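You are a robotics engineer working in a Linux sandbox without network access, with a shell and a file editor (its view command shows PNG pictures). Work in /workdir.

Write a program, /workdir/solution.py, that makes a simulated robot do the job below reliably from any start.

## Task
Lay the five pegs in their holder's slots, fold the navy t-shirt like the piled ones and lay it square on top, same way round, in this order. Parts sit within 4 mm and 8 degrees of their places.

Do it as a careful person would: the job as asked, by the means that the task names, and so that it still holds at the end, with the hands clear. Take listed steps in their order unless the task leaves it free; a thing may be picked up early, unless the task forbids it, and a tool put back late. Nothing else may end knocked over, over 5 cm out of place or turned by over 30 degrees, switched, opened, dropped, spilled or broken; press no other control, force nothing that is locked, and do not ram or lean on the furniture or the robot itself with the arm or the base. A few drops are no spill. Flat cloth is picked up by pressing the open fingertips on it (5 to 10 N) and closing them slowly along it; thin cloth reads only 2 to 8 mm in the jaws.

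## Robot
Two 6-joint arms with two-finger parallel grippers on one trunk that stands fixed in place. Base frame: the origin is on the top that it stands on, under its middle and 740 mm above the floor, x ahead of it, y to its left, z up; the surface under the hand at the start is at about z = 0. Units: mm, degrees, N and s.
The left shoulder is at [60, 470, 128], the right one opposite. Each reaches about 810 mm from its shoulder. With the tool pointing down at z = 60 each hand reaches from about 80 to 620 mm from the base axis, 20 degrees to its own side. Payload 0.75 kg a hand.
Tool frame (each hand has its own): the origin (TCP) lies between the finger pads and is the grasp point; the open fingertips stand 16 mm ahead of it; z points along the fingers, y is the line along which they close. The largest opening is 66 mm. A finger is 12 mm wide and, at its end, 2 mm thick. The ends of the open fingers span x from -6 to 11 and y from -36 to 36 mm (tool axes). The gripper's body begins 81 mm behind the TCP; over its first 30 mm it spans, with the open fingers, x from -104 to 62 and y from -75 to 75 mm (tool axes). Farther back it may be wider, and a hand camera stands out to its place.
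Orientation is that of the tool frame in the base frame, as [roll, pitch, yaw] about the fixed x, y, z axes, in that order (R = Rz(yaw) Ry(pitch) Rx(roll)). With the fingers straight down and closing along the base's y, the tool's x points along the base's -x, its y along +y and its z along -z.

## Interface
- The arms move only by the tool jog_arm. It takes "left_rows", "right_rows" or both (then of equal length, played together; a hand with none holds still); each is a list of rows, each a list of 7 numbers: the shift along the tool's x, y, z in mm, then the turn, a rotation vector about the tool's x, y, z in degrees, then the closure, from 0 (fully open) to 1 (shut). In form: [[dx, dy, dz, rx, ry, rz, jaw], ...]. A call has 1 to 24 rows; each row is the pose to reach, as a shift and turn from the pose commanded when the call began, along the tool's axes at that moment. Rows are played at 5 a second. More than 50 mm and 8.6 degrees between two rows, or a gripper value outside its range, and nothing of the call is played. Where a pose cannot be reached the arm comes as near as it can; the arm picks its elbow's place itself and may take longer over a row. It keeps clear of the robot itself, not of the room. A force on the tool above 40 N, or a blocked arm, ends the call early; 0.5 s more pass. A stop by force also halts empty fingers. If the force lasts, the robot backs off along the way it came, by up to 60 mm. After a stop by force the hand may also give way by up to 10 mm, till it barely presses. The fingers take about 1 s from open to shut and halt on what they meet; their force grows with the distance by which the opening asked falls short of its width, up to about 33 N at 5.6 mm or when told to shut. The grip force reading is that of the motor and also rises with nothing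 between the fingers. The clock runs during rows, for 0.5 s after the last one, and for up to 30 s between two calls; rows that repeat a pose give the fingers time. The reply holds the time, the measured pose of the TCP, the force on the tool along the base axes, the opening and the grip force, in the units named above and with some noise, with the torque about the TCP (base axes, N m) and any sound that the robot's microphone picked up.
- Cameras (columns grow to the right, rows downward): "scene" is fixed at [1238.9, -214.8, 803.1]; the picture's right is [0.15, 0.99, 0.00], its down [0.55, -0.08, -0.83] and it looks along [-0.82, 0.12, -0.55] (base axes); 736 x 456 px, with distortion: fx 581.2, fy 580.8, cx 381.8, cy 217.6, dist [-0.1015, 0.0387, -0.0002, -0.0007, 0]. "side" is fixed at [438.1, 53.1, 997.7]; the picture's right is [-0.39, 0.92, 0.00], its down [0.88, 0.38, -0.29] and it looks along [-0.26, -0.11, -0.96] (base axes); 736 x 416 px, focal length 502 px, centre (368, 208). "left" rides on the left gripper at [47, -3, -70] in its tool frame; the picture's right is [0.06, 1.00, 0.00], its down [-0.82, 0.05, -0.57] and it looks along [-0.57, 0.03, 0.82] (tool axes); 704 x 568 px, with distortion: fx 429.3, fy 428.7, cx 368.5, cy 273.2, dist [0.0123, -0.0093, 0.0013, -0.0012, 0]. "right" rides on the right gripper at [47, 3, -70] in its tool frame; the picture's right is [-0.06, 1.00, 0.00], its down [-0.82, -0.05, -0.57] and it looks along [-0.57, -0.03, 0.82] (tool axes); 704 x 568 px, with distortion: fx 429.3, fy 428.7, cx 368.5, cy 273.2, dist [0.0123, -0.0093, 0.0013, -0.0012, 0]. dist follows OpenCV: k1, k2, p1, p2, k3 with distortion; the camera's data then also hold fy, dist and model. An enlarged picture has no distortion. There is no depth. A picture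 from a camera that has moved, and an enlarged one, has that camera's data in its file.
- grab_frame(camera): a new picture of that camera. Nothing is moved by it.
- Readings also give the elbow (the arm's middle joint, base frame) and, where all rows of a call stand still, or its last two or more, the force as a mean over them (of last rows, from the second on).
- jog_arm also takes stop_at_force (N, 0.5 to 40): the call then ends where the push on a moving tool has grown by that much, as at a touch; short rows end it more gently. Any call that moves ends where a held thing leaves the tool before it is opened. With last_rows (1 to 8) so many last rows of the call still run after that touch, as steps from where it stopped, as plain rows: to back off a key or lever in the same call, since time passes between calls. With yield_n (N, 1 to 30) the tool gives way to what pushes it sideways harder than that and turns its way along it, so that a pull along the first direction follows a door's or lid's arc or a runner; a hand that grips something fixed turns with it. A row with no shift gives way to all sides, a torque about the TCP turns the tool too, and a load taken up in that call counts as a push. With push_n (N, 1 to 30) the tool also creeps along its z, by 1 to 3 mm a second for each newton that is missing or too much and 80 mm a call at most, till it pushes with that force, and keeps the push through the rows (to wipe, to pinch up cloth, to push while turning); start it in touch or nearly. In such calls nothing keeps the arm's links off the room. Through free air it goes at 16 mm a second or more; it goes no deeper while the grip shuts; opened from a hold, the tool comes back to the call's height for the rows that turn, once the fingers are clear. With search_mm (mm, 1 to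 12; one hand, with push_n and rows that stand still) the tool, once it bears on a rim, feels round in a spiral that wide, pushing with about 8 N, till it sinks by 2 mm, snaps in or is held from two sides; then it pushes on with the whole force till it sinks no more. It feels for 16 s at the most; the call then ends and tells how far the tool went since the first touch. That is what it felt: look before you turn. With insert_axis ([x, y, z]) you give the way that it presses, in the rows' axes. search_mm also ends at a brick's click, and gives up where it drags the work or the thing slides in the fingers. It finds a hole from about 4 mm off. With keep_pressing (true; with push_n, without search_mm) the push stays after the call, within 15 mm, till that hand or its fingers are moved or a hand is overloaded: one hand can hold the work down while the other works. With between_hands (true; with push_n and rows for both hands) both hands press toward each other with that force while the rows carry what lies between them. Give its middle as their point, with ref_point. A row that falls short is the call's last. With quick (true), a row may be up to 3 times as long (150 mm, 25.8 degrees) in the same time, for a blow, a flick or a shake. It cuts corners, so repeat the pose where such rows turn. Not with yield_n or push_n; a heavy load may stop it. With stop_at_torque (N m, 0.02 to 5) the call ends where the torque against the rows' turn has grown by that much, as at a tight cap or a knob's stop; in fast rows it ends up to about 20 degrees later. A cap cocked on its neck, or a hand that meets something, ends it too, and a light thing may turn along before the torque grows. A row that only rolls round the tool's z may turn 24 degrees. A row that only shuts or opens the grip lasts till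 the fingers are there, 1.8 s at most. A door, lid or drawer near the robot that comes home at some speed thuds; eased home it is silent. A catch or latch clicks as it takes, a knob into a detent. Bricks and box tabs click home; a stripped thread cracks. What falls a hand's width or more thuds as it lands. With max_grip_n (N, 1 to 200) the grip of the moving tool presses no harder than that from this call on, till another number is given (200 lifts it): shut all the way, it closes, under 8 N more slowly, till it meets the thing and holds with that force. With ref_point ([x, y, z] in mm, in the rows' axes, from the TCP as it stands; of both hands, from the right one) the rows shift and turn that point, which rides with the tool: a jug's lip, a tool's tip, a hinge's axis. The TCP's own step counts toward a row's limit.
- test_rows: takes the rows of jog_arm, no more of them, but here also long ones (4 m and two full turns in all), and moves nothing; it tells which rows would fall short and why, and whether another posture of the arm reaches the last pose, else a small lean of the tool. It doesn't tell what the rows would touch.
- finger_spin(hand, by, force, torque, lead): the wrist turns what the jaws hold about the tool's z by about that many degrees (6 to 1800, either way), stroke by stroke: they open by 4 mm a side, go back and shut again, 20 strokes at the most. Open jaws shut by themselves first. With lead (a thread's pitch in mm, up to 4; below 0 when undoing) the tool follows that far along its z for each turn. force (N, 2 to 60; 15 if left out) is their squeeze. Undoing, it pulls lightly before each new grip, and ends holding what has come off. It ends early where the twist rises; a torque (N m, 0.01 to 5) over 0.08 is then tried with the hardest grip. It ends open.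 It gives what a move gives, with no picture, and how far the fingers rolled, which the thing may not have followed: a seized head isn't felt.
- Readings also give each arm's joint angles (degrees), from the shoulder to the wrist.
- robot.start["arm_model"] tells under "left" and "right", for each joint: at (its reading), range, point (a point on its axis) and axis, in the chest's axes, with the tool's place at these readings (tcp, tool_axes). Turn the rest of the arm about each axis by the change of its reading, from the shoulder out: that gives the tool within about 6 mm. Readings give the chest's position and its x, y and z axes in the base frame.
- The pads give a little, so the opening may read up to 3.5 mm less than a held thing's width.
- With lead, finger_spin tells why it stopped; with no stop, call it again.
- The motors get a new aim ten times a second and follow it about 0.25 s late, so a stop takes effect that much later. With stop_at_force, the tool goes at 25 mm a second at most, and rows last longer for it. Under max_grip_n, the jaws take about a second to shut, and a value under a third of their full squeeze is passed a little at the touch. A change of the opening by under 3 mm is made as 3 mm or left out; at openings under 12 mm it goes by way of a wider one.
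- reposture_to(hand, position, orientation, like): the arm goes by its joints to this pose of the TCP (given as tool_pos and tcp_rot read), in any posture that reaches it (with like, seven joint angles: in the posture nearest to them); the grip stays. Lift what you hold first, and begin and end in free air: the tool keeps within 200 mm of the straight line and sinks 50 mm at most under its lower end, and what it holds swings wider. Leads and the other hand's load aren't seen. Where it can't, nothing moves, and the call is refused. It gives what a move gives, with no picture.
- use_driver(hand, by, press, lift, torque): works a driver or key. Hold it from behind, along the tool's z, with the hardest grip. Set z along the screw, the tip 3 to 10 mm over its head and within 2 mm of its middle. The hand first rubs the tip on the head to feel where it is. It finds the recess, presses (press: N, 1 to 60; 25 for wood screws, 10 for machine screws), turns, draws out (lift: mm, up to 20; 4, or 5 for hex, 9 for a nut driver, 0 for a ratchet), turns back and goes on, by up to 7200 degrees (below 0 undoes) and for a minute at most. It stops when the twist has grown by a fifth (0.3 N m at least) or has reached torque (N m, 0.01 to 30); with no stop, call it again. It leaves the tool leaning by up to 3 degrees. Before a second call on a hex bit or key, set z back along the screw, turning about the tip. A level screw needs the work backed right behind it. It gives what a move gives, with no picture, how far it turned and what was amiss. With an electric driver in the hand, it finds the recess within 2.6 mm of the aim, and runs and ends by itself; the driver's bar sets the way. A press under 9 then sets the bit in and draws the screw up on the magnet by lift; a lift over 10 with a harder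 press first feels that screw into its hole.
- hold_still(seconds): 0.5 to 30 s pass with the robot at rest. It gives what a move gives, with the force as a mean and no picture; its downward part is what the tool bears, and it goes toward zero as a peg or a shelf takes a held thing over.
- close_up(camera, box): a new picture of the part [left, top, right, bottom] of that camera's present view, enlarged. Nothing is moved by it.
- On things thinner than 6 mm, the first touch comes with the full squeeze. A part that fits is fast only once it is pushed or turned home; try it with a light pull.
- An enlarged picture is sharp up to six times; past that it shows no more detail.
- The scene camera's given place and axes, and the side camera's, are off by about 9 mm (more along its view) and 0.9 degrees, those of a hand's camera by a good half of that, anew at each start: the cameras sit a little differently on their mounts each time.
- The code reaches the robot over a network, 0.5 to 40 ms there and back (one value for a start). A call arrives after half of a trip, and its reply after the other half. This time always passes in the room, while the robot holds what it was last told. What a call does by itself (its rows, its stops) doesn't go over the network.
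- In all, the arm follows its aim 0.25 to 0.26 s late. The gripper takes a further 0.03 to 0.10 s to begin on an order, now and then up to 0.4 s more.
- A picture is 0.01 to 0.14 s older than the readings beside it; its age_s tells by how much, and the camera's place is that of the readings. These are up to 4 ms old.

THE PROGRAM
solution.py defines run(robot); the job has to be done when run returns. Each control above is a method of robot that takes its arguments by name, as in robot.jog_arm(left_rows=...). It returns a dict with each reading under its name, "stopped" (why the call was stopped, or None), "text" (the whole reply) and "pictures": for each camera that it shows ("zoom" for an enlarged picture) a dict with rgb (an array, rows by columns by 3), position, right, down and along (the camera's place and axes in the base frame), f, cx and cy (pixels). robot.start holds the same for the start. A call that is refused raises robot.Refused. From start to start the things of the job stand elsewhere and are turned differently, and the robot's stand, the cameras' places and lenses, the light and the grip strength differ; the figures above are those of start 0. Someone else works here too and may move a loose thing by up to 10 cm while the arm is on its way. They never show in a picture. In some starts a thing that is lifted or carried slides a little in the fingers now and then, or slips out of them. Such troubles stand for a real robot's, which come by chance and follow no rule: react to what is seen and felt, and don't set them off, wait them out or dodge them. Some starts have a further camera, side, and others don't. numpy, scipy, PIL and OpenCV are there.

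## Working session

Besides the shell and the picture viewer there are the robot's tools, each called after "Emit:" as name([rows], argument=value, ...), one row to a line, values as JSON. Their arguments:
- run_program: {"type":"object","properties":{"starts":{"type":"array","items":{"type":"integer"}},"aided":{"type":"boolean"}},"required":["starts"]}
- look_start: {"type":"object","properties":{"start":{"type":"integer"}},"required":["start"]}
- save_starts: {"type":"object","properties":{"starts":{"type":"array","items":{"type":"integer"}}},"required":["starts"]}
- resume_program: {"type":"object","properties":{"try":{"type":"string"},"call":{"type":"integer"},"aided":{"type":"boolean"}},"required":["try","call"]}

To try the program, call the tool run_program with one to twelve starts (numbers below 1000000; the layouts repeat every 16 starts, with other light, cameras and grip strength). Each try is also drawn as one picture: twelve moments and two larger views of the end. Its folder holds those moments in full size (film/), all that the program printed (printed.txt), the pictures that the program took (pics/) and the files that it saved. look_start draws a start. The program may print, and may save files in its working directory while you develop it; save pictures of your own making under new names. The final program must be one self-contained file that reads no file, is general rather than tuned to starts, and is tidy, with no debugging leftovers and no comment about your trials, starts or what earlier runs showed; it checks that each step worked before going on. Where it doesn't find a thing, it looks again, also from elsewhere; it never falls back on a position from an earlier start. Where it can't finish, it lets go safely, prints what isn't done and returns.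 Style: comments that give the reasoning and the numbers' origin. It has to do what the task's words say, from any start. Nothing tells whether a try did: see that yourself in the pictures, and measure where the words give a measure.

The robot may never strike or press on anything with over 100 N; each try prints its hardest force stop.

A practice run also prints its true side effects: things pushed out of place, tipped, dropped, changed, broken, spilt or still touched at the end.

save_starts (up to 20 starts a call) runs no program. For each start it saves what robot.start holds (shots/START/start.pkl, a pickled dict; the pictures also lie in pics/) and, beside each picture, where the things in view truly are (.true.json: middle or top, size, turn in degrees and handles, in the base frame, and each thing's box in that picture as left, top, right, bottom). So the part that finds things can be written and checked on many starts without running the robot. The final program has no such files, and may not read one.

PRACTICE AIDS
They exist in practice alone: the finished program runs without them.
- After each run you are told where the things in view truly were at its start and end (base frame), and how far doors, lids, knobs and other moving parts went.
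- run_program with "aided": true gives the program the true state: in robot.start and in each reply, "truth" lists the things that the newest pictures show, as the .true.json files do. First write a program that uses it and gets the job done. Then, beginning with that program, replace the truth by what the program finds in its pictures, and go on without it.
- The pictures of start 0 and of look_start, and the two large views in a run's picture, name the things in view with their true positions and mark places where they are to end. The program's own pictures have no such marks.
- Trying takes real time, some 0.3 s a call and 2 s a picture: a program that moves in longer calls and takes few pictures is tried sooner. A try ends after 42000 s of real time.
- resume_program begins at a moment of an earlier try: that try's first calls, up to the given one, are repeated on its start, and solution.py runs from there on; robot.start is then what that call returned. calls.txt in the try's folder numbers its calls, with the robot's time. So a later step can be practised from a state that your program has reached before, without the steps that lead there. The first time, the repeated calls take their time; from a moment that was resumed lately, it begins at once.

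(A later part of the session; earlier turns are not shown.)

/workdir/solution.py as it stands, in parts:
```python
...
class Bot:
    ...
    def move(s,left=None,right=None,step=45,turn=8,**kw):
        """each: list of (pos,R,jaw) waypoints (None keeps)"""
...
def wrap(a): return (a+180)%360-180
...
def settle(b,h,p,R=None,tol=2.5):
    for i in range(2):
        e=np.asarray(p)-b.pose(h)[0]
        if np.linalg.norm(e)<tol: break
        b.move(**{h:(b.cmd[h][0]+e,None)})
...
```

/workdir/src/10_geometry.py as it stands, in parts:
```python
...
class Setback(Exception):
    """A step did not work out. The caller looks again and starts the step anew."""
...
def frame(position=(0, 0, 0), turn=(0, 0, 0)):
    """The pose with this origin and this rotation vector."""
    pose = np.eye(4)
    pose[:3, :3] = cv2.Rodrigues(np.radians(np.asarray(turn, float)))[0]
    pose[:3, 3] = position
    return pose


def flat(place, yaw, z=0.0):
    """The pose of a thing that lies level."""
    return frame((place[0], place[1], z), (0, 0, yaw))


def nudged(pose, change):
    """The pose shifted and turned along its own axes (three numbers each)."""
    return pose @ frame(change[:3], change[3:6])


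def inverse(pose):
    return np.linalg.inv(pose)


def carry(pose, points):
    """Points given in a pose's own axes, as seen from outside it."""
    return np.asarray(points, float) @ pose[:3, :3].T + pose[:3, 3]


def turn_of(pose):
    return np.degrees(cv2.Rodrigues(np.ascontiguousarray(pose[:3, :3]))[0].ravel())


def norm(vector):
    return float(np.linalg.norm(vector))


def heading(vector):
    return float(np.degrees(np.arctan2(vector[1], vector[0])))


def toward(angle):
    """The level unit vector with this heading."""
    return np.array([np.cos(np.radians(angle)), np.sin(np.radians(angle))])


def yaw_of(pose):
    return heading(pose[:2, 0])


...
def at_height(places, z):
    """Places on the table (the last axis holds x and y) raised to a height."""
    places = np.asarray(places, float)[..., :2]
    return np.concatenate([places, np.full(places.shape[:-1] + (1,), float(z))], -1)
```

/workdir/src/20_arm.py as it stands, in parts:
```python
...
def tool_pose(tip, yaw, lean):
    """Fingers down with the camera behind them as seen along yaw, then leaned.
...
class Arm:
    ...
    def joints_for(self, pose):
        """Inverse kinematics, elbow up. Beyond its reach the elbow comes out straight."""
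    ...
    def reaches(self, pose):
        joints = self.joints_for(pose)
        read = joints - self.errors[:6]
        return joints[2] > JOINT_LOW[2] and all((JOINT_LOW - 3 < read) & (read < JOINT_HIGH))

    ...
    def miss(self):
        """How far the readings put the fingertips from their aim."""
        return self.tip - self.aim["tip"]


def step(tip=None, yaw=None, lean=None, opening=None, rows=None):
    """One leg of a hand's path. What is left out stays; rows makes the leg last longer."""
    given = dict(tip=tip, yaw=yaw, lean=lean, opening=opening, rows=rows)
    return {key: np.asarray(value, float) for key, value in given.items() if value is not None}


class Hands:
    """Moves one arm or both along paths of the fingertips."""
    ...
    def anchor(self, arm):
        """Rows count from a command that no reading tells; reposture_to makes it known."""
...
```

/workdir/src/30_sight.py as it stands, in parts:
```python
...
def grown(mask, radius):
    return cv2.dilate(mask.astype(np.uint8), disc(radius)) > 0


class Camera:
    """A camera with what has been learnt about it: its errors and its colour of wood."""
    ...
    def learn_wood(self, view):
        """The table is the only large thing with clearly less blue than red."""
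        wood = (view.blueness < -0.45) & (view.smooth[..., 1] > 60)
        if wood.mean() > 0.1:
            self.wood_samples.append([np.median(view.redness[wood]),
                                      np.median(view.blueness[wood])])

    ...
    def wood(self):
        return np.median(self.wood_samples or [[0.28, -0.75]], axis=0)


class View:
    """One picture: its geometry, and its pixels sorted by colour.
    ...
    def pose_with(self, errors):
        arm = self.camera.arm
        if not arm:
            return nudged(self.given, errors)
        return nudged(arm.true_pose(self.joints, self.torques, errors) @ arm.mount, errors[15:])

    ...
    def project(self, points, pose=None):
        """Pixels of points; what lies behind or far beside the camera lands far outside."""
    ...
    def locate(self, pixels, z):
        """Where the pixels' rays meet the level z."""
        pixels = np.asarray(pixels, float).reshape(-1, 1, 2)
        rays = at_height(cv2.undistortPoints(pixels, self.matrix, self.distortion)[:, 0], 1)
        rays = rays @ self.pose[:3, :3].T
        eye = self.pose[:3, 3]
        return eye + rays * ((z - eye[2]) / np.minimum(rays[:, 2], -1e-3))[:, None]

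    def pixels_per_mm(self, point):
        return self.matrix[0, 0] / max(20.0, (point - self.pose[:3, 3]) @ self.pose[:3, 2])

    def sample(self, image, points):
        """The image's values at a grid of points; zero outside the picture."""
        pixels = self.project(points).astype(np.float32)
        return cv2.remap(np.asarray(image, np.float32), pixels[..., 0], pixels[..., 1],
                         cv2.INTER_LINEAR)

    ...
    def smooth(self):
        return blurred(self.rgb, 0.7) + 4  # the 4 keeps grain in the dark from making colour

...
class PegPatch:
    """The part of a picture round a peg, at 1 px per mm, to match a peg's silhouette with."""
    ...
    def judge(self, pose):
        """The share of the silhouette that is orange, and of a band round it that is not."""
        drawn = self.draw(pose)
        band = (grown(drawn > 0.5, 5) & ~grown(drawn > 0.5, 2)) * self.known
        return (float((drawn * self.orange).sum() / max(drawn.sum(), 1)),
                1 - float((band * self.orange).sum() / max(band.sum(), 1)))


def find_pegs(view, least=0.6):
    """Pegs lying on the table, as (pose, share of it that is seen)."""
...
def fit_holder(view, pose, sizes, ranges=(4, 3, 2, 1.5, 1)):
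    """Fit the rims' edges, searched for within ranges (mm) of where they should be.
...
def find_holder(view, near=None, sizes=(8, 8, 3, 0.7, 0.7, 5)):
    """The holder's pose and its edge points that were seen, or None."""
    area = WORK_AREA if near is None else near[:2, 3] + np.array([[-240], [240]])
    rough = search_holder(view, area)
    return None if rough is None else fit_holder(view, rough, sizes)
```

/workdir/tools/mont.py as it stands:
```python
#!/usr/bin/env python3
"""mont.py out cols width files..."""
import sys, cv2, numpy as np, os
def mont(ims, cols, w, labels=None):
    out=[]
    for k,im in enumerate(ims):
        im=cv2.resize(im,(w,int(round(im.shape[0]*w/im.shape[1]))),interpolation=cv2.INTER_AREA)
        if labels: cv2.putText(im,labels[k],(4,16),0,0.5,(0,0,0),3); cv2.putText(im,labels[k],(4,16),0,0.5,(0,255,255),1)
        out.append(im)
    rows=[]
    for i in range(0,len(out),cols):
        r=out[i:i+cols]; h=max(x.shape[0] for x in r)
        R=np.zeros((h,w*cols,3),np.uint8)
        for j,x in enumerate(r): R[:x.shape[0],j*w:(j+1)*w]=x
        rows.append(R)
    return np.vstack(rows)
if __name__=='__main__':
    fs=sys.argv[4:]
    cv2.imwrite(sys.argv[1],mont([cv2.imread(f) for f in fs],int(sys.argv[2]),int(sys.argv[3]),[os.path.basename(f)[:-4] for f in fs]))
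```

```bash
cd /workdir && cat > src/40_calibration.py <<'E'
# --------------------------------------------------------------- calibration

# The way from a hand's camera through between its fingertips, in the tool frame.
SIGHT_LINE = np.array([-0.45, 0, 0.89])
POLE_CLEARANCE = 150.0  # the trunk is a pole on the base axis; a hand is 104 mm to its side


def vantage(arm, target, distance, turn=0.0, lean=0.0):
    """A step that shows the target between the open fingers, this far beyond them.

    turn counts from the arm's bearing, and lean away from its shoulder.
    """
    bearing = arm.bearing(target)
    for extra in sorted(range(-30, 60, 3), key=abs):
        leaned = (lean + extra) * toward(bearing)
        sight = tool_pose((0, 0, 0), bearing + turn, leaned)[:3, :3] @ SIGHT_LINE
        tip = at_height(target, 0) - distance * sight
        if (tip[2] > 130 and tip[0] > 90 and norm(tip[:2]) > POLE_CLEARANCE + 30
                and norm(tip[:2] - arm.shoulder[:2]) > 190
                and arm.reaches(tool_pose(tip, bearing + turn, leaned))):
            return step(tip, bearing + turn, leaned, FULL_OPENING)
    return None


def fingertip_corners(dark):
    """Pixels of the two corners of each fingertip, from the mask of the open fingers."""
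    rows, columns = np.nonzero(dark)
    pixels, corners = np.column_stack([columns, rows]), []
    for inward, half in ((1, columns < dark.shape[1] / 2), (-1, columns >= dark.shape[1] / 2)):
        finger = pixels[half & (rows < dark.shape[0] / 2)]
        for way in ((0.8 * inward, -0.6), (inward, 0.12)):
            reach = finger @ way
            corners.append(finger[reach > reach.max() - 0.7].mean(0) + 0.7 * np.array(way))
    return np.array(corners)


class Eyes:
    """The three cameras that every start has, and the errors of their readings.

    The readings put a hand's camera up to 6 degrees wrong. Pegs and holder lie still on
    the table, so seeing them from several postures tells those errors, by least squares.
    """

    def __init__(self, robot, hands):
        self.robot = robot
        self.cameras = {arm.name: Camera(arm.name, arm) for arm in hands.both}
        self.cameras["scene"] = Camera("scene")
        for name, camera in self.cameras.items():
            camera.learn_wood(View(camera, robot.start["pictures"][name]))
        self.views = []
        self.landmarks = []  # (kind, [x, y, yaw])
        self.sightings = []  # (view, landmark's number, its points, their pixels, noise in px)
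        self.fingertips = {}  # camera: (view, points in the tool frame, their pixels)

    def look(self, name):
        picture = self.robot.grab_frame(camera=name)["pictures"][name]
        return View(self.cameras[name], picture)

    def study(self, view):
        """Add what a view shows to the evidence, and improve the errors by it."""
        view.camera.learn_wood(view)
        self.views.append(view)
        self._record(view)
        self._solve()

    def conclude(self):
        """Find the fingertips, then measure all views anew with the errors taken out."""
        for camera in self.cameras.values():
            views = [view for view in self.views if view.camera is camera]
            if camera.arm and len(views) > 2:
                self._find_fingers(camera, views)
        self._solve()
        self.sightings = []
        for view in self.views:
            self._record(view)
        self._solve()

    def holder(self):
        poses = [flat(place, place[2]) for kind, place in self.landmarks if kind == "holder"]
        return poses[-1] if poses else None

    def pegs(self):
        return [place[:2] for kind, place in self.landmarks if kind == "peg"]

    def _find_fingers(self, camera, views):
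        # The fingers are what stays dark, and in place, in every picture.
        shades = [view.smooth[..., 0] / np.percentile(view.smooth[::4, ::4, 0], 90)
                  for view in views]
        dark = np.sort(shades, axis=0)[-2] < 0.55
        _, labels = cv2.connectedComponents(dark.astype(np.uint8))
        middle = dark.shape[0] // 2
        dark &= np.isin(labels, labels[middle - 40:middle + 80, [0, -1]])
        camera.fingers = grown(dark, 4)
        points = [(TIP[0] + along, side * FULL_OPENING / 2, TIP[2])
                  for side in (-1, 1) for along in (4.9, -4.9)]
        try:
            pixels = fingertip_corners(dark)
        except ValueError:
            return
        if np.abs(views[0].project(carry(views[0].tool, points)) - pixels).max() < 80:
            self.fingertips[camera] = (views[0], np.array(points), pixels)

    def _record(self, view):
        seen = []
        for pose, share in find_pegs(view, least=0.72):
            seen.append(("peg", pose, np.array([(-25.0, 0, 8), (25, 0, 8)]), 1.0))
        found = find_holder(view, sizes=(8, 8, 15, 3, 3, 5))
        if found and len(found[1]) > 110:
            pose, edges = found
            corners = edges[[np.argmax(edges @ (x, y, 0)) for x in (-1, 1) for y in (-1, 1)]]
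            seen.append(("holder", pose, corners, 0.3))
        for (kind, pose, points, blur), number in zip(seen, self._identify(seen)):
            pixels = view.project(carry(pose, points))
            if number is None:
                number = len(self.landmarks)
                self.landmarks.append((kind, np.array([*pose[:2, 3], yaw_of(pose)])))
            elif abs(wrap(yaw_of(pose) - self.landmarks[number][1][2])) > 90:
                points = points * (-1, -1, 1)  # the holder looks the same from both sides
            noise = 0.3 + blur * view.pixels_per_mm(pose[:3, 3])
            self.sightings.append((view, number, points, pixels, noise))

    def _identify(self, seen):
        """Each thing's landmark, under the one shift of the view that pairs up most."""
        pairs = [(index, number, place[:2] - pose[:2, 3])
                 for index, (kind, pose, _, _) in enumerate(seen)
                 for number, (sort, place) in enumerate(self.landmarks)
                 if kind == sort and norm(place[:2] - pose[:2, 3]) < 80
                 and abs(wrap(place[2] - yaw_of(pose), 360 if kind == "peg" else 180)) < 14]
        best, numbers = 0, {}
        for _, _, shift in pairs:
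            agreed = {index: number for index, number, gap in pairs if norm(gap - shift) < 28}
            if len(agreed) - norm(shift) / 90 > best:
                best, numbers = len(agreed) - norm(shift) / 90, agreed
        return [numbers.get(index) for index in range(len(seen))]

    def _solve(self):
        cameras = list(self.cameras.values())
        sizes = np.concatenate([camera.error_sizes for camera in cameras])
        cuts = np.cumsum([len(camera.errors) for camera in cameras])

        def misfit(unknowns):
            scaled, places = unknowns[:cuts[-1]], unknowns[cuts[-1]:].reshape(-1, 3)
            errors = dict(zip(cameras, np.split(scaled * sizes, cuts[:-1])))
            poses = {view: view.pose_with(errors[view.camera]) for view in self.views}
            things = [flat(place, place[2]) for place in places]
            terms = [(view.project(carry(things[number], points), poses[view]) - pixels) / noise
                     for view, number, points, pixels, noise in self.sightings]
            for camera, (view, points, pixels) in self.fingertips.items():
                mount = nudged(camera.arm.mount, errors[camera][15:])
                terms.append((view.project(points, mount) - pixels) / 1.5)
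            terms = np.concatenate([np.zeros((0, 2))] + terms)
            # Far misses count for little: the thing may have been moved in between.
            misses = np.linalg.norm(terms, axis=1, keepdims=True) + 1e-9
            return np.r_[(terms * 3 * np.sqrt(np.log1p((misses / 3) ** 2)) / misses).ravel(), scaled]

        guess = np.concatenate([camera.errors / camera.error_sizes for camera in cameras]
                               + [place for _, place in self.landmarks])
        result = least_squares(misfit, guess, max_nfev=25, ftol=1e-3)
        log("solve", len(self.sightings), len(self.landmarks), round(result.cost, 1), result.nfev)  #dev
        errors = np.split(result.x[:cuts[-1]] * sizes, cuts[:-1])
        for camera, solved in zip(cameras, errors):
            camera.errors[:] = solved
        for (_, place), solved in zip(self.landmarks, result.x[cuts[-1]:].reshape(-1, 3)):
            place[:] = solved
        for view in self.views:
            view.place()


class Cell:
    """The robot with its hands and eyes."""

    # Views for the calibration, as distance, turn and lean: the wrist's errors only part
    # from the camera's when it rolls, and the shoulder's from the elbow's when the reach varies.
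    STUDY_VIEWS = ((330, 0, 0), (270, 80, 0), (200, 0, -25), (270, -80, 0), (220, -140, 20),
                   (380, 0, 25), (200, 30, 10))

    def __init__(self, robot):
        self.robot = robot
        self.hands = Hands(robot)
        self.eyes = Eyes(robot, self.hands)
        self.left, self.right = self.hands.both

    def rest_step(self, arm):
        """Ahead of the arm's own shoulder and high: clear of the other arm and of the view."""
        return step((270, arm.side * 500, 300), 0, (0, 0), FULL_OPENING)

    def rest(self, *arms):
        """Raise these hands and take them aside."""
        paths = {}
        for arm in arms:
            if norm(arm.aim["tip"] - self.rest_step(arm)["tip"]) > 1:
                paths[arm] = [self.rise_step(arm), self.rest_step(arm)]
        if paths:
            self.hands.move(paths, stride=46)

    def rise_step(self, arm, height=130):
        tip = arm.aim["tip"]
        return step(at_height(tip, max(tip[2], height)))

    def view_from(self, arm, pose_step):
        # The step is held for two rows more, since a picture is older than its readings.
        self.hands.go(arm, self.rise_step(arm), pose_step, step(rows=2), stride=46)
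        return self.eyes.look(arm.name)

    def calibrate(self):
        for arm in self.hands.both:
            self.hands.anchor(arm)
        self.rest(*self.hands.both)
        self.eyes.study(self.eyes.look("scene"))
        for arm in self.hands.both:
            for number, (distance, turn, lean) in enumerate(self.STUDY_VIEWS):
                target = self._study_target(arm, number)
                pose_step = vantage(arm, target, distance, turn * arm.side, lean)
                if pose_step:
                    self.eyes.study(self.view_from(arm, pose_step))
            self.rest(arm)
        self.eyes.conclude()
        log_calibration(self)  #dev

    def _study_target(self, arm, number):
        """The holder or the nearest pegs by turns; failing both, the table ahead."""
        holder, pegs = self.eyes.holder(), self.eyes.pegs()
        if holder is not None and number % 3 != 1 and norm(holder[:2, 3] - arm.shoulder[:2]) < 680:
            return holder[:2, 3]
        pegs.sort(key=lambda place: norm(place - arm.shoulder[:2]))
        return np.mean(pegs[:3], axis=0) if pegs else np.array([350, 150.0 * arm.side])


E
cat > src/50_pegs.py <<'E'
# ---------------------------------------------------------------------- pegs

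class PegJob:
    """Lays the pegs in the slots with the right hand; the left hands on what only it reaches."""

    GRIP_HEIGHT = 6.5  # the fingertips take the peg's upper 9.5 mm, so they need not enter a slot
    HOVER = 60.0
    SIDE_LOOKS = ((200, -100), (480, -100), (480, -400), (250, -300), (250, 150), (480, 150),
                  (300, 380))

    def __init__(self, cell):
        self.cell, self.hands, self.eyes = cell, cell.hands, cell.eyes
        self.right = cell.right
        self.holder = self.eyes.holder()
        self.filled = [False] * len(SLOT_OFFSETS)
        self.loose = []
        self.scene = None
        self.failures = []  # where grips have failed, so that other pegs go first

    def run(self):
        """True once a look shows a peg down in each slot."""
        for _ in range(30):
            try:
                self.survey()
                if all(self.filled):
                    return True
                self.move_one()
            except Setback as setback:
                print("pegs:", setback)
                self.free_hands()
        return False

    def free_hands(self):
        """Set down what a hand still holds, where it is, and rise."""
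        for arm in self.hands.both:
            if arm.aim["opening"] < 5 and arm.width > 10:
                place = arm.aim["tip"]
                self.hands.go(arm, step(at_height(place, self.grip_height(place))),
                              stop_at_force=12)
            self.hands.go(arm, step(opening=max(30, arm.aim["opening"])), self.cell.rise_step(arm))

    # ---- looking

    def slot(self, number):
        return nudged(self.holder, (0, SLOT_OFFSETS[number], SLOT_FLOOR, 0, 0, 0))

    def over_holder(self, place, margin=0.0):
        local = carry(inverse(self.holder), at_height(place, 0))[:2]
        return bool(np.all(np.abs(local) < HOLDER_SIZE / 2 + margin))

    def grip_height(self, place):
        return RIM + 2.5 if self.over_holder(place, 12) else self.GRIP_HEIGHT

    def survey(self):
        """Find the holder, the slots that are filled and the pegs that are still loose."""
        self.cell.rest(self.cell.left)
        view = self.inspect_holder()
        self.filled = [self.is_seated(view, number) for number in range(len(SLOT_OFFSETS))]
        log("filled", self.filled, "holder", self.holder[:3, 3], round(yaw_of(self.holder), 1))  #dev
        if all(self.filled):
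            return
        self.loose = []
        self.scene = self.eyes.look("scene")
        self.note_pegs(view)
        self.note_pegs(self.scene)
        for place in self.SIDE_LOOKS:
            if self.loose:
                return
            self.note_pegs(self.look_at(place), least=0.3)
        if not self.loose:
            raise Setback("no loose peg is to be seen")

    def look_at(self, place):
        arm, other = self.hands.both[::1 if place[1] > 0 else -1]
        self.cell.rest(other)
        return self.cell.view_from(arm, vantage(arm, place, 260))

    def inspect_holder(self):
        """A close view along the slots in which the whole holder is seen."""
        places = iter(self.SIDE_LOOKS)
        for attempt in range(12):
            if self.holder is not None:
                self.cell.rest(self.cell.left)
                centre = self.holder[:2, 3]
                turn = wrap(yaw_of(self.holder) - self.right.bearing(centre), 180)
                steps = (vantage(self.right, centre, 190, turn + flip) for flip in (0, 180))
                view = self.cell.view_from(self.right, next(filter(None, steps), step()))
                found = find_holder(view, self.holder)
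                moved = not found or norm(found[0][:2, 3] - centre) > 25
                self.holder = found and flat(found[0][:2, 3], yaw_of(found[0]))
                if not moved:
                    view.pose = self.holder @ inverse(found[0]) @ view.pose
                    return view
            if self.holder is None:
                if attempt % 3 == 0:
                    self.cell.rest(*self.hands.both)
                    found = find_holder(self.eyes.look("scene"))
                else:
                    found = find_holder(self.look_at(next(places, self.SIDE_LOOKS[0])))
                self.holder = found and found[0]
        raise Setback("the holder is not to be seen")

    def is_seated(self, view, number):
        """Whether a peg's silhouette lies where only a peg down in this slot can put it."""
        slot = self.slot(number)
        patch = PegPatch(view, carry(slot, (0, 0, PEG_HEIGHT)), reach=60, lowest=8)
        poses = [patch.fit(nudged(slot, (0, 0, 0, 0, 0, turn)), (4, 4, 0, 0, 3, 4))
                 for turn in (0, 180)]
        pose = max(poses, key=lambda fitted: sum(patch.judge(fitted)))
        seen, clear = patch.judge(pose)
        if seen < 0.5:
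            return False
        # A raised end shows farther from the camera than the slot's walls allow.
        ends = view.project(carry(pose, [(-38, 0, PEG_HEIGHT), (38, 0, PEG_HEIGHT)]))
        tail, nose = np.abs(carry(inverse(slot), view.locate(ends, SLOT_FLOOR + PEG_HEIGHT)))
        log("  slot", number, round(seen, 2), round(clear, 2), tail[:2] - (38, 0), nose[:2] - (38, 0))  #dev
        return bool(clear > 0.85 and tail[1] < 3 and nose[1] < 7.5
                    and max(abs(tail[0] - 38), abs(nose[0] - 38)) < 3.8)

    def note_pegs(self, view, least=0.5):
        taken = [self.slot(number) for number in np.flatnonzero(self.filled)]
        for pose, _ in find_pegs(view, least):
            if self.over_holder(pose[:2, 3]):
                if view is self.scene:
                    continue  # too slanting a view to tell a seated peg from another
                pose = self.raised(view, pose)
            if all(norm(pose[:2, 3] - other[:2, 3]) > 14 for other in taken + self.loose):
                self.loose.append(pose)

    def raised(self, view, pose):
        """A peg found over the holder lies on it, between its floor and its rim."""
        height = (SLOT_FLOOR + RIM) / 2
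        place = view.locate(view.project(carry(pose, (0, 0, 10))), height + 10)[0]
        return flat(place, yaw_of(pose), height)

    # ---- choosing

    def best_grip(self, arm, peg):
        """The cheapest way to take the peg across its waist, as (cost, yaw, pitch, roll).

        A lean along the peg does no harm; one across it rolls the peg in the fingers.
        """
        grips = sorted((abs(pitch + 1) + 3 * abs(roll) + abs(wrap(yaw - arm.bearing(peg[:2, 3]))) / 40,
                        yaw, pitch, roll)
                       for yaw in (yaw_of(peg), yaw_of(peg) + 180)
                       for pitch in range(-35, 36, 5) for roll in range(-15, 16, 5))
        for cost, yaw, pitch, roll in grips:
            lean = pitch * toward(yaw) + roll * toward(yaw + 90)
            if all(arm.reaches(tool_pose(at_height(peg[:2, 3], z), yaw, lean)) for z in (3, 40)):
                return cost, yaw, pitch, roll
        return None

    def move_one(self):
        def trouble(peg):
            tried = sum(norm(peg[:2, 3] - place) < 20 for place in self.failures)
            return (not self.over_holder(peg[:2, 3]), tried, norm(peg[:2, 3] - self.holder[:2, 3]))
        peg = min(self.loose, key=trouble)
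        self.failures.append(peg[:2, 3])
        grips = {arm: self.best_grip(arm, peg) for arm in self.hands.both}
        costs = {arm: grip[0] + (22 if arm is self.cell.left else 0)
                 for arm, grip in grips.items() if grip}
        if not costs:
            raise Setback("a peg is out of reach")
        arm = min(costs, key=costs.get)
        log("peg", peg[:3, 3], round(yaw_of(peg)), arm.name, grips[arm])  #dev
        if arm is not self.right:
            self.cell.rest(self.right)
        held = self.pick(arm, peg)
        target = self.choose_slot(held) if arm is self.right else None
        if target is None:
            self.hand_on(arm, held, peg)
        else:
            self.seat(held, *target)
        self.failures.pop()

    def carrying_step(self, held, place):
        """The step that gives the held peg this level pose."""
        tool = place @ inverse(held)
        tilt = np.degrees(np.arccos(np.clip(-tool[2, 2], -1, 1)))
        lean = tilt * toward(heading(tool[:2, 2]))
        upright = frame(turn=(-lean[1], lean[0], 0)) @ tool
        return step(carry(tool, TIP), yaw_of(upright) + 180, lean)

    def choose_slot(self, held):
        """An empty slot and the way round that the hand reaches with least roll of the wrist."""
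        choices = []
        for number, turn in itertools.product(range(len(SLOT_OFFSETS)), (0, 180)):
            tools = [nudged(self.slot(number), (0, 0, z, 0, 0, turn)) @ inverse(held)
                     for z in (0, 50)]
            roll = abs(self.right.joints_for(tools[0])[5])
            if not self.filled[number] and roll < 155 and all(map(self.right.reaches, tools)):
                choices.append((roll // 30, number, turn))
        return min(choices)[1:] if choices else None

    def near_cloth(self, places, radius):
        ring = radius * np.array([(0, 0)] + [toward(angle) for angle in range(0, 360, 30)])
        grid = at_height(np.asarray(places)[:, None, :2] + ring, 10)
        return self.scene.sample(self.scene.navy, grid).max(1) > 0.5

    def carry_height(self, start, end):
        """Low, so that a peg that slips does not fall far; 115 mm clears the heaped shirt."""
        line = np.linspace(start[:2], end[:2], 30)
        line = line[np.linalg.norm(line - start[:2], axis=1) > 40]
        return 115.0 if len(line) and self.near_cloth(line, 30).any() else 50.0

    # ---- handling

    def pick(self, arm, peg):
        """Take the peg; returns its pose in the tool frame."""
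        self.hands.go(arm, self.cell.rise_step(arm))
        for _ in range(3):
            grip = self.best_grip(arm, peg)
            if not grip:
                raise Setback("a peg is out of reach")
            _, yaw, pitch, roll = grip
            lean = pitch * toward(yaw) + roll * toward(yaw + 90)
            # The hand backs off along its fingers, which keeps the peg in view.
            back = at_height(peg[:2, 3], 0) - self.HOVER * tool_pose((0, 0, 0), yaw, lean)[:3, 2]
            high = at_height(back, 130 if norm(back[:2] - arm.tip[:2]) > 60 else back[2])
            self.hands.go(arm, step(high, yaw, lean, FULL_OPENING), step(back), step(rows=1))
            seen = self.sight_peg(arm, peg)
            stayed = (norm(seen[:2, 3] - peg[:2, 3]) < 20
                      and abs(wrap(yaw_of(seen) - yaw_of(peg), 180)) < 15)
            peg = seen
            if stayed:
                break
        yaw += wrap(yaw_of(peg) - yaw, 180)
        lean = pitch * toward(yaw) + roll * toward(yaw + 90)
        grip_point = at_height(peg[:2, 3], self.grip_height(peg[:2, 3]))
        # 32 mm leaves 7 mm on each side, and keeps off what lies next to the peg.
        self.hands.go(arm, step(grip_point + (0, 0, 18), yaw, lean, 32), stride=25)
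        self.hands.settle(arm, 2.0)
        self.hands.go(arm, step(grip_point, rows=2))
        self.hands.settle(arm, 2.0, tries=1)
        self.hands.go(arm, step(opening=0))
        expected = inverse(tool_pose(arm.tip, yaw, pitch * toward(yaw))) @ peg
        expected[1, 3] = 0
        self.hands.go(arm, step(grip_point + (0, 0, 40)), stride=20)
        return self.peg_in_hand(self.eyes.look(arm.name), expected)

    def sight_peg(self, arm, peg):
        view = self.eyes.look(arm.name)
        pegs = [self.raised(view, pose) if self.over_holder(pose[:2, 3]) else pose
                for pose, _ in find_pegs(view, least=0.3)]
        if not self.over_holder(peg[:2, 3]):
            pegs = [pose for pose in pegs if not self.over_holder(pose[:2, 3])]
        if not pegs:
            raise Setback("the peg is no longer there")
        seen = min(pegs, key=lambda pose: norm(pose[:2, 3] - peg[:2, 3]))
        log("  sighted", seen[:3, 3], round(yaw_of(seen), 1), truth_near(seen))  #dev
        return seen

    def peg_in_hand(self, view, expected):
        """The peg's pose in the tool frame, which shows whether it has slid or gone."""
        if not 12 < view.camera.arm.width < 24:
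            raise Setback("the fingers hold no peg")
        pose = view.tool @ expected
        patch = PegPatch(view, carry(pose, (0, 0, 10)), reach=75)
        for _ in range(3):
            before, pose = pose, patch.fit(pose, (8, 1, 3, 0.5, 5, 2))
            if norm(pose[:3, 3] - before[:3, 3]) < 2:
                break
        seen, clear = patch.judge(pose)
        change = inverse(view.tool @ expected) @ pose
        log("  in hand", round(seen, 2), round(clear, 2), change[:3, 3], turn_of(change))  #dev
        if seen < 0.55:
            raise Setback("the peg lies askew in the fingers")
        return inverse(view.tool) @ pose

    def travel(self, arm, held, place):
        height = self.carry_height(arm.aim["tip"], place[:3, 3])
        over = place.copy()
        over[2, 3] = height
        if not self.hands.go(arm, step(at_height(arm.aim["tip"], height)),
                             self.carrying_step(held, over), self.carrying_step(held, place),
                             stride=30) and arm.width < 12:
            raise Setback("the peg slipped out")

    def hand_on(self, arm, held, peg):
        """Lay the peg on a clear spot from which the right hand takes it upright."""
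        spots = np.array(list(itertools.product(range(170, 460, 30), range(-340, 61, 30))), float)
        spots = spots[~self.near_cloth(spots, 35) & ~self.near_cloth(spots, 70)]
        others = [other[:2, 3] for other in self.loose if other is not peg]
        spots = [spot for spot in spots if not self.over_holder(spot, 55)
                 and 220 < norm(spot - self.right.shoulder[:2]) < 560]
        spots.sort(key=lambda spot: norm(spot - peg[:2, 3])
                   + sum(20 * max(0, 85 - norm(spot - other)) for other in others))
        for spot, turn in itertools.product(spots, range(0, 360, 30)):
            place = flat(spot, yaw_of(peg) + wrap(turn), 1.5)
            if all(arm.reaches(nudged(place, (0, 0, z, 0, 0, 0)) @ inverse(held)) for z in (0, 50)):
                break
        else:
            raise Setback("there is no clear spot for the peg")
        self.travel(arm, held, nudged(place, (0, 0, 15, 0, 0, 0)))
        self.hands.settle(arm, 3)
        self.hands.go(arm, self.carrying_step(held, place), step(rows=2), step(opening=34),
                      step(at_height(spot, 60)), stride=15)

    def seat(self, held, number, turn):
        """Steer the peg into its slot by one camera that sees both.

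        The slot leaves the prongs 1.5 mm on a side, which no reading is good for.
        """
        arm = self.right

        def target(height):
            return nudged(self.slot(number), (0, 0, height - SLOT_FLOOR, 0, 0, turn))

        def observe(search=False):
            """The errors of the peg's tail and nose along the slot's axes."""
            nonlocal held
            view = self.eyes.look(arm.name)
            held = self.peg_in_hand(view, held)
            sizes = (4, 4, 3, 0.4, 0.4, 2)
            level = flat(self.holder[:2, 3], yaw_of(self.holder), self.holder[2, 3])
            found = None if search else fit_holder(view, level, sizes, (2.5, 2, 1.5, 1))
            found = found or find_holder(view, level, sizes)
            if not found:
                raise Setback("the holder is hidden or gone")
            flip = 180 * (abs(wrap(yaw_of(found[0]) - yaw_of(self.holder))) > 90)
            self.holder = nudged(found[0], (0, 0, 0, 0, 0, flip))
            ends = carry(inverse(target(0)) @ view.tool @ held, [(-38, 0, 0), (38, 0, 0)])
            ends -= [(-38, 0, 0), (38, 0, 0)]
            log("  servo", ends[0], ends[1], "holder", self.holder[:3, 3], len(found[1]))  #dev
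            return ends

        self.travel(arm, held, target(50))
        for attempt in range(4):
            before = self.holder[:2, 3].copy()
            observe(search=True)
            if norm(self.holder[:2, 3] - before) < 15:
                break
            self.hands.go(arm, self.carrying_step(held, target(50)), stride=20)
        for height in (28,) + (RIM + 4,) * 7:
            self.hands.go(arm, self.carrying_step(held, target(height)), stride=12)
            self.hands.settle(arm, 0.8 if height < 25 else 2.0, tries=2)
            tail, nose = observe()
            if abs(tail[1]) < 0.9 and abs(nose[1]) < 2 and abs(tail[0]) < 1.1 and tail[2] < RIM + 8:
                break
        # 8 mm up, the peg is half in its slot and the fingertips are level with the rim.
        self.hands.go(arm, self.carrying_step(held, target(8)), stride=4)
        self.hands.settle(arm, 1.5, tries=1)
        tail, nose = observe()
        if max(tail[2], nose[2]) > RIM - 2.5:
            print("pegs: a peg met the rim")
        self.hands.go(arm, step(opening=arm.width + 7), step(arm.aim["tip"] + (0, 0, 30)), stride=15)


E
cat > src/90_run.py <<'E'
def run(robot):
    cell = Cell(robot)
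    dev_start(cell)  #dev
    cell.calibrate()
    done = PegJob(cell).run()
    cell.rest(*cell.hands.both)
    print("done", done)
    dev_save(cell)  #dev
E
cat > src/dev.py <<'E'
# ---- development only
import time, pickle, builtins
np.set_printoptions(precision=1, suppress=True, linewidth=220)
LOG=open('log.txt','w',buffering=1); T0=time.time(); DEV={}
def log(*a): LOG.write(' '.join(map(str,a))+'\n')
def print(*a): builtins.print(*a); log('PRINT',*a)
def log_move(arm,reply,n):
    extra=[l for l in reply['text'].split('\n') if not l.startswith(('clock','left_','right_','chest','left joints','right joints'))]
    log(f"    t={reply['clock']} w={time.time()-T0:.0f} #{DEV.get('calls')} n={n} {arm.name[0]} tip={arm.tip} miss={arm.miss()} F={arm.force} w={arm.width}",*(['!!',reply['stopped'],extra] if reply['stopped'] or extra else []))
class Spy:
    def __init__(s,robot): s._r=robot
    def __getattr__(s,k):
        v=getattr(s._r,k)
        if k in('start','Refused'): return v
        def call(**kw):
            r=v(**kw); DEV['calls']=DEV.get('calls',0)+1
            if r.get('truth'):
                for t in r['truth']:
                    if t['name']!='line peg': DEV[t['name']]=t
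                DEV['truth']=r['truth']
            if k in('grab_frame','close_up'): log('    pic',DEV['calls'],kw)
            return r
        return call
def dev_start(cell):
    cell.robot=cell.hands.robot=cell.eyes.robot=Spy(cell.robot); DEV['truth0']=DEV['truth']=cell.robot.start.get('truth') or []
    for t in DEV['truth']: DEV[t['name']]=t
def truth_near(pose):
    T=[t for t in DEV['truth'] if t['name']=='line peg']
    if T:
        t=min(T,key=lambda t:norm(pose[:2,3]-t['centre'][:2])); return 'err',pose[:2,3]-t['centre'][:2],round(wrap(yaw_of(pose)-t['yaw']),1)
def log_calibration(cell):
    for c in cell.eyes.cameras.values(): log('CAL',c.name,c.errors,c.wood.round(2).tolist(),c in cell.eyes.fingertips)
    for k,(kind,p) in enumerate(cell.eyes.landmarks):
        T=[t for t in DEV['truth0'] if t['name']==('line peg' if kind=='peg' else 'peg holder')]
        t=min(T,key=lambda t:norm(p[:2]-t['centre'][:2])) if T else None
        log('CAL',kind,p,[sum(s[1]==k and s[0].camera is c for s in cell.eyes.sightings) for c in cell.eyes.cameras.values()],'err',t and p[:2]-t['centre'][:2])
def dev_save(cell,name='state',**more):
    pickle.dump(dict(arms={a.name:dict(errors=a.errors,trim=a.trim,command=a.command,aim=a.aim,mount=a.mount) for a in cell.hands.both},
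        cams={n:dict(errors=c.errors,wood_samples=c.wood_samples,fingers=c.fingers) for n,c in cell.eyes.cameras.items()},more=more,calls=DEV.get('calls')),open(name+'.pkl','wb'))
    log('SAVED',name,'after call',DEV.get('calls'))
E
cat > tools/build.py <<'E'
#!/usr/bin/env python3
"""build.py [final | extra files...]: joins src/NN_*.py into solution.py"""
import sys, glob, re
parts=[open(f).read() for f in sorted(glob.glob('/workdir/src/[0-9]*.py'))]
if sys.argv[1:]==['final']:
    text=''.join(l for l in ''.join(parts).splitlines(True) if not l.rstrip().endswith('#dev'))
else:
    text=''.join(parts)+'\n\n'+open('/workdir/src/dev.py').read()+''.join(open(f).read() for f in sys.argv[1:])
compile(text,'solution.py','exec'); open('/workdir/solution.py','w').write(text); print(len(text.splitlines()),'lines')
E
chmod +x tools/build.py; tools/build.py
```

```text
1311 lines
```

Emit:
run_program(starts=[0,5], aided=true)

```text
start 0: the program ran to its end; ended at 334 s after 248 calls; force stops 0; side effects: none; picture: runs/010_start0/film.png
truly, at the start (base frame, mm): peg holder middle [325.0, -342.0, 8.0], turned -177.0 degrees; line peg middle [430.0, 59.0, 8.0], turned 112.0 degrees; line peg middle [368.0, -62.0, 8.0], turned 111.0 degrees; line peg middle [438.0, -167.0, 8.0], turned -122.0 degrees; line peg middle [212.0, 54.0, 8.0], turned -133.0 degrees; line peg middle [240.0, -16.0, 8.0], turned 10.0 degrees; navy t-shirt middle [371.0, 252.0, 26.0], its own corners (two of the hem, then the upper outer ends) [[427.0, 272.0, 6.0], [398.0, 227.0, 2.0], [363.0, 286.0, 1.0], [363.0, 106.0, 7.0]], the middle of its top edge [329.0, 216.0, 2.0], 20% lying open
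truly, at the end (base frame, mm): peg holder middle [325.0, -342.0, 8.0], turned -177.0 degrees; line peg middle [320.0, -274.0, 18.0], turned 3.0 degrees; line peg middle [325.0, -376.0, 18.0], turned 4.0 degrees; line peg middle [328.0, -411.0, 14.0], turned -174.0 degrees; line peg middle [322.0, -309.0, 14.0], turned -177.0 degrees; line peg middle [323.0, -342.0, 19.0], turned 4.0 degrees; navy t-shirt middle [371.0, 252.0, 26.0], its own corners (two of the hem, then the upper outer ends) [[427.0, 272.0, 6.0], [398.0, 227.0, 2.0], [363.0, 286.0, 1.0], [363.0, 106.0, 7.0]], the middle of its top edge [329.0, 216.0, 2.0], 20% lying open; piled t-shirt middle [412.0, 508.0, 31.0], turned 94.0 degrees; piled t-shirt middle [399.0, 513.0, 10.0], turned 91.0 degrees
pegs: the holder is hidden or gone
pegs: the holder is hidden or gone
pegs: the peg is no longer there
pegs: a peg met the rim
pegs: the peg lies askew in the fingers
pegs: the peg is no longer there
pegs: the peg lies askew in the fingers
pegs: the peg is no longer there
pegs: the holder is hidden or gone
done True

start 5: the program ran to its end; ended at 263 s after 187 calls; force stops 0; side effects: none; picture: runs/010_start5/film.png
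truly, at the start (base frame, mm): peg holder middle [322.0, -246.0, 8.0], turned 167.0 degrees; line peg middle [490.0, -350.0, 8.0], turned -163.0 degrees; line peg middle [506.0, -2.0, 8.0], turned -54.0 degrees; line peg middle [228.0, -193.0, 8.0], turned -87.0 degrees; line peg middle [384.0, -68.0, 8.0], turned -24.0 degrees; line peg middle [246.0, -27.0, 8.0], turned 114.0 degrees; navy t-shirt middle [294.0, 174.0, 26.0], its own corners (two of the hem, then the upper outer ends) [[354.0, 176.0, 6.0], [313.0, 141.0, 2.0], [297.0, 209.0, 1.0], [244.0, 37.0, 7.0]], the middle of its top edge [243.0, 152.0, 2.0], 21% lying open
truly, at the end (base frame, mm): peg holder middle [321.0, -249.0, 8.0], turned 167.0 degrees; line peg middle [321.0, -248.0, 14.0], turned 167.0 degrees; line peg middle [305.0, -315.0, 14.0], turned 167.0 degrees; line peg middle [337.0, -183.0, 14.0], turned 168.0 degrees; line peg middle [327.0, -214.0, 19.0], turned -12.0 degrees; line peg middle [313.0, -280.0, 18.0], turned -12.0 degrees; navy t-shirt middle [294.0, 174.0, 26.0], its own corners (two of the hem, then the upper outer ends) [[354.0, 176.0, 6.0], [313.0, 141.0, 2.0], [297.0, 209.0, 1.0], [244.0, 37.0, 7.0]], the middle of its top edge [243.0, 152.0, 2.0], 21% lying open; piled t-shirt middle [352.0, 448.0, 31.0], turned 96.0 degrees; piled t-shirt middle [338.0, 451.0, 10.0], turned 94.0 degrees
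pegs: a peg met the rim
pegs: a peg met the rim
pegs: the holder is hidden or gone
done True
```

```bash
cd /workdir; wc -l src/*; grep -v '^    ' runs/010_start5/log.txt | cut -c1-200; tail -1 runs/010_start5/log.txt; grep 'w=' runs/010_start5/log.txt | tail -1;  tools/mont.py v/a.png 4 480 $(ls runs/010_start5/pics/*right.png | tail -12)
```

```text
   79 src/10_geometry.py
  271 src/20_arm.py
  335 src/30_sight.py
  228 src/40_calibration.py
  348 src/50_pegs.py
    8 src/90_run.py
   40 src/dev.py
 1309 total
solve 6 6 0.5 6
solve 10 6 1.2 13
solve 14 6 2.1 7
solve 18 6 3.0 4
solve 23 6 5.6 4
solve 26 6 6.9 4
solve 30 6 8.5 5
solve 32 6 8.7 3
solve 37 6 16.0 10
solve 40 6 16.4 5
solve 43 6 17.4 4
solve 47 6 19.1 5
solve 50 6 23.5 3
solve 55 6 25.8 4
solve 58 6 28.4 3
solve 58 6 39.8 4
solve 58 6 31.5 3
CAL left [ 0.  -0.2 -0.2 -2.5 -0.2  2.3 -0.   0.   0.1  0.1  0.3 -0.  -0.5  1.9  0.4  1.4 -1.5  2.7 -0.1  0.6 -0.3] [0.25999999046325684, -0.6899999976158142] True
CAL right [ 0.2 -0.1  0.4 -1.1  2.4  0.3 -0.   0.   0.  -0.3  0.1 -0.   0.6 -1.7  0.9  0.8 -6.5  6.7 -0.4  0.   0.1] [0.2800000011920929, -0.7400000095367432] True
CAL scene [-0.8 -4.3 -8.5  0.1  0.2  0.6] [0.25, -0.75] False
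CAL peg [ 219.6 -195.1  -86.9] [1, 7, 1] err [-8.4 -2.1]
CAL peg [238.8 -30.8 113.9] [6, 1, 1] err [-7.2 -3.8]
CAL peg [376.9 -71.6 -23.9] [7, 5, 1] err [-7.1 -3.6]
CAL peg [ 481.3 -354.6 -163.4] [3, 4, 1] err [-8.7 -4.6]
CAL peg [498.7  -6.4 -54. ] [3, 2, 1] err [-7.3 -4.4]
CAL holder [ 313.6 -249.5  166.5] [6, 7, 1] err [-8.4 -3.5]
filled [False, False, False, False, False] holder [ 313.3 -249.4    0. ] 166.5
peg [ 219.5 -195.5    0. ] -86 right (1.8463421013711794, 93.69355358886541, 0, 0)
  sighted [ 218.7 -197.5    0. ] -86.9 ('err', array([-9.3, -4.5]), 0.1)
  in hand 0.86 0.99 [-4.6  0.3  0.7] [ 0.   4.  -0.2]
  in hand 0.78 1.0 [-0.7  0.  -1.1] [0.  1.7 0.1]
  servo [-1.3  0.2 51.5] [-1.4  0.8 48.4] holder [ 313.  -249.2   -0.2] 119
  in hand 0.78 1.0 [-0.1  0.  -0.4] [0.  1.  0.1]
  servo [-0.4  0.6 27.3] [-0.4  0.4 25.7] holder [ 312.9 -249.1   -0.6] 76
  in hand 0.79 1.0 [-0.3  0.  -0.1] [ 0.  0. -0.]
  servo [-1.9 -1.2 18.3] [-1.9 -1.1 17.6] holder [ 312.9 -249.1   -0.4] 71
  in hand 0.78 1.0 [ 0.1  0.  -0.2] [0.  0.1 0. ]
  servo [ 0.5  0.2 18. ] [ 0.5  0.3 17.9] holder [ 312.6 -249.    -0.1] 69
  in hand 0.8 1.0 [-0.3  0.   0.2] [ 0.   0.2 -0.1]
  servo [-0.8 -1.1  9.2] [-0.8 -1.2  8.8] holder [ 312.9 -249.    -0.1] 56
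  slot 0 0.77 1.0 [1.2 1.4] [-0.4  0.9]
filled [True, False, False, False, False] holder [ 313.5 -248.9    0. ] 166.5
peg [377.4 -71.    0. ] -25 right (2.9024582398110463, -24.604918134729036, 0, 0)
  sighted [375.9 -70.8   0. ] -23.9 ('err', array([-8.1, -2.8]), 0.1)
  in hand 0.78 1.0 [ 1.1 -0.3 -1.3] [-0.  -0.3 -0.5]
  in hand 0.75 0.99 [ 1.2 -0.1 -0.6] [-0.1  0.1  0. ]
  servo [ 1.3  1.9 49.3] [ 1.3  2.1 49.5] holder [ 313.  -249.    -0.2] 133
  in hand 0.75 0.99 [ 0.5 -0.1 -0.3] [-0.1  0.1 -0.1]
  servo [ 0.5  0.  28.1] [ 0.5  0.1 28.3] holder [ 313.  -248.8   -0.5] 96
  in hand 0.74 1.0 [-0.5  0.   0.6] [-0.2  0.8 -0. ]
  servo [-0.6 -1.1 18.7] [-0.6 -1.3 17.5] holder [ 312.4 -248.5   -0.1] 79
  in hand 0.74 1.0 [-0.3 -0.   0.2] [-0.1  0.1  0.1]
  servo [-1.2  0.5 19.1] [-1.2  0.5 18.9] holder [ 313.2 -249.     0.1] 82
  in hand 0.74 1.0 [ 0.2 -0.  -0.1] [-0.1 -0.4  0. ]
  servo [ 0.   0.7 18.4] [ 0.   0.8 18.9] holder [ 312.9 -248.9    0.1] 81
  in hand 0.72 0.99 [-1.5  0.1 -0.5] [-0.1  6.   0.9]
  servo [-0.7  0.9 13.6] [-1.1  2.1  6. ] holder [ 313.1 -248.7   -0.1] 73
PRINT pegs: a peg met the rim
  slot 0 0.78 1.0 [1.4 1.5] [-0.8  0.8]
  slot 1 0.82 1.0 [-0.5  2.1] [0.2 3.1]
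filled [True, True, False, False, False] holder [ 313.3 -249.2    0. ] 166.5
peg [ 482.2 -354.9    0. ] -164 right (1.024020276261679, 16.213750048300767, 0, 0)
  sighted [ 478.6 -353.6    0. ] -163.5 ('err', array([-11.4,  -3.6]), -0.5)
  in hand 0.82 1.0 [-3.1  0.4 -3.6] [0.  4.6 0.3]
  in hand 0.78 1.0 [-0.4 -0.  -0.4] [0.  2.  0.1]
  servo [-2.3 -0.4 49.7] [-2.3  0.1 46.9] holder [ 313.4 -249.2    0. ] 115
  in hand 0.78 1.0 [ 0.2  0.1 -0.3] [ 0.  -0.9 -0.1]
  servo [ 0.5  1.3 27.5] [ 0.5  0.7 29. ] holder [ 313.5 -249.1   -0.8] 66
  in hand 0.78 1.0 [-0.3 -0.  -0.1] [0.1 0.6 0. ]
  servo [-0.4 -1.9 20. ] [-0.4 -2.  18.5] holder [ 313.  -249.    -0.1] 70
  in hand 0.79 1.0 [0.  0.  0.3] [0.  0.2 0. ]
  servo [ 0.9  0.4 18.5] [ 0.9  0.4 18.3] holder [ 313.1 -248.8   -0.3] 66
  in hand 0.81 1.0 [-0.3  0.1 -0.3] [ 0.  -0.5 -0.1]
  servo [-0.1 -0.5  7.4] [-0.1 -0.7  7.9] holder [ 313.3 -249.2   -0.6] 51
  slot 0 0.78 1.0 [1.2 1.4] [-0.7  0.9]
  slot 1 0.81 1.0 [-0.6  2.1] [0.4 3. ]
  slot 2 0.79 1.0 [0.6 0.2] [-0.1  0.8]
filled [True, True, True, False, False] holder [ 313.7 -249.1    0. ] 166.5
peg [238.8 -30.8   0. ] 115 right (2.1673358272773333, 114.54472087969678, 0, 0)
  sighted [237.  -31.4   0. ] 113.8 ('err', array([-9. , -4.4]), -0.2)
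  in hand 0.86 1.0 [ 3.2 -0.3  1.9] [ 0.  -1.1 -0.4]
  in hand 0.73 1.0 [ 1.3 -0.1  0.4] [-0.1  1.2  0.2]
  servo [ 1.7  1.1 50. ] [ 1.7  1.8 48.7] holder [ 313.4 -248.9   -0.2] 71
  in hand 0.73 1.0 [ 0.1 -0.  -0.3] [-0.1  1.   0.1]
  servo [-0.4  0.1 27.8] [-0.4  0.4 26.7] holder [ 313.4 -248.7   -0.2] 60
  in hand 0.74 0.99 [ 0.3 -0.  -0.3] [-0.2  0.1  0. ]
  servo [-0.1  0.6 18. ] [-0.1  1.1 18.2] holder [ 313.5 -248.8    0.3] 53
  in hand 0.7 0.99 [-1.8  0.1 -0.1] [-0.1  7.3  0.6]
  servo [ 0.   1.2 14.6] [-0.5  1.7  5.6] holder [ 312.9 -248.6   -0.2] 58
PRINT pegs: a peg met the rim
  slot 0 0.78 1.0 [1.3 1.8] [-0.3  0.6]
  slot 1 0.82 1.0 [-1.   2.2] [0.5 3.3]
  slot 2 0.8 1.0 [0.6 0.3] [-0.3  0.8]
  slot 3 0.8 1.0 [-1.   1.3] [0.8 0.5]
filled [True, True, True, True, False] holder [ 312.4 -251.6    0. ] 166.3
peg [498.7  -6.5   0. ] -54 left (21.172524274250808, -54.26463916939764, 20, 0)
  sighted [497.9  -6.1   0. ] -54.0 ('err', array([-8.1, -4.1]), -0.0)
  in hand 0.73 1.0 [ 4.3  0.2 -1.4] [-0.  -0.3  0.2]
  slot 0 0.78 1.0 [1.2 1.9] [-0.3  0.6]
  slot 1 0.81 1.0 [-0.6  2.3] [0.5 3.4]
  slot 2 0.79 1.0 [0.3 0.5] [-0.5  1. ]
  slot 3 0.81 1.0 [-1.2  1. ] [1.  0.7]
filled [True, True, True, True, False] holder [ 312.5 -251.6    0. ] 166.4
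peg [407.9 -39.1   0. ] -57 right (2.806734429255999, 123.35573656348589, 0, 0)
  sighted [407.4 -40.    0. ] -56.6 ('err', array([-7.6, -5. ]), -0.6)
  in hand 0.85 1.0 [-2.8  0.3 -2.6] [ 0.   3.8 -0.1]
  in hand 0.78 1.0 [-0.7  0.1 -1.4] [0.  2.2 0.1]
  servo [-0.7 -0.7 49.5] [-0.8 -0.6 46.4] holder [ 312.  -250.8    0. ] 50
  in hand 0.78 1.0 [-0.   0.  -0.3] [ 0.   0.3 -0. ]
  servo [ 1.3  1.  28.1] [ 1.3  1.2 27.6] holder [ 312.4 -250.6    0. ] 36
  in hand 0.8 1.0 [0.  0.  0.1] [ 0.  -0.3 -0. ]
PRINT pegs: the holder is hidden or gone
  slot 0 0.78 1.0 [1.3 1.8] [-0.3  0.6]
  slot 1 0.81 1.0 [-1.   2.2] [0.5 3.4]
  slot 2 0.8 1.0 [0.5 0.3] [-0.2  0.9]
  slot 3 0.81 1.0 [-1.7  1. ] [0.7 0.6]
  slot 4 0.77 1.0 [-0.5  1.3] [0.7 0.9]
filled [True, True, True, True, True] holder [ 312.7 -252.     0. ] 166.7
PRINT done True
SAVED state after call 187
SAVED state after call 187
    t=263.3 w=300 #187 n=8 r tip=[ 270.1 -499.7  298.1] miss=[ 0.1  0.3 -1.9] F=[-1.1  0.9 -2.3] w=65.9
```

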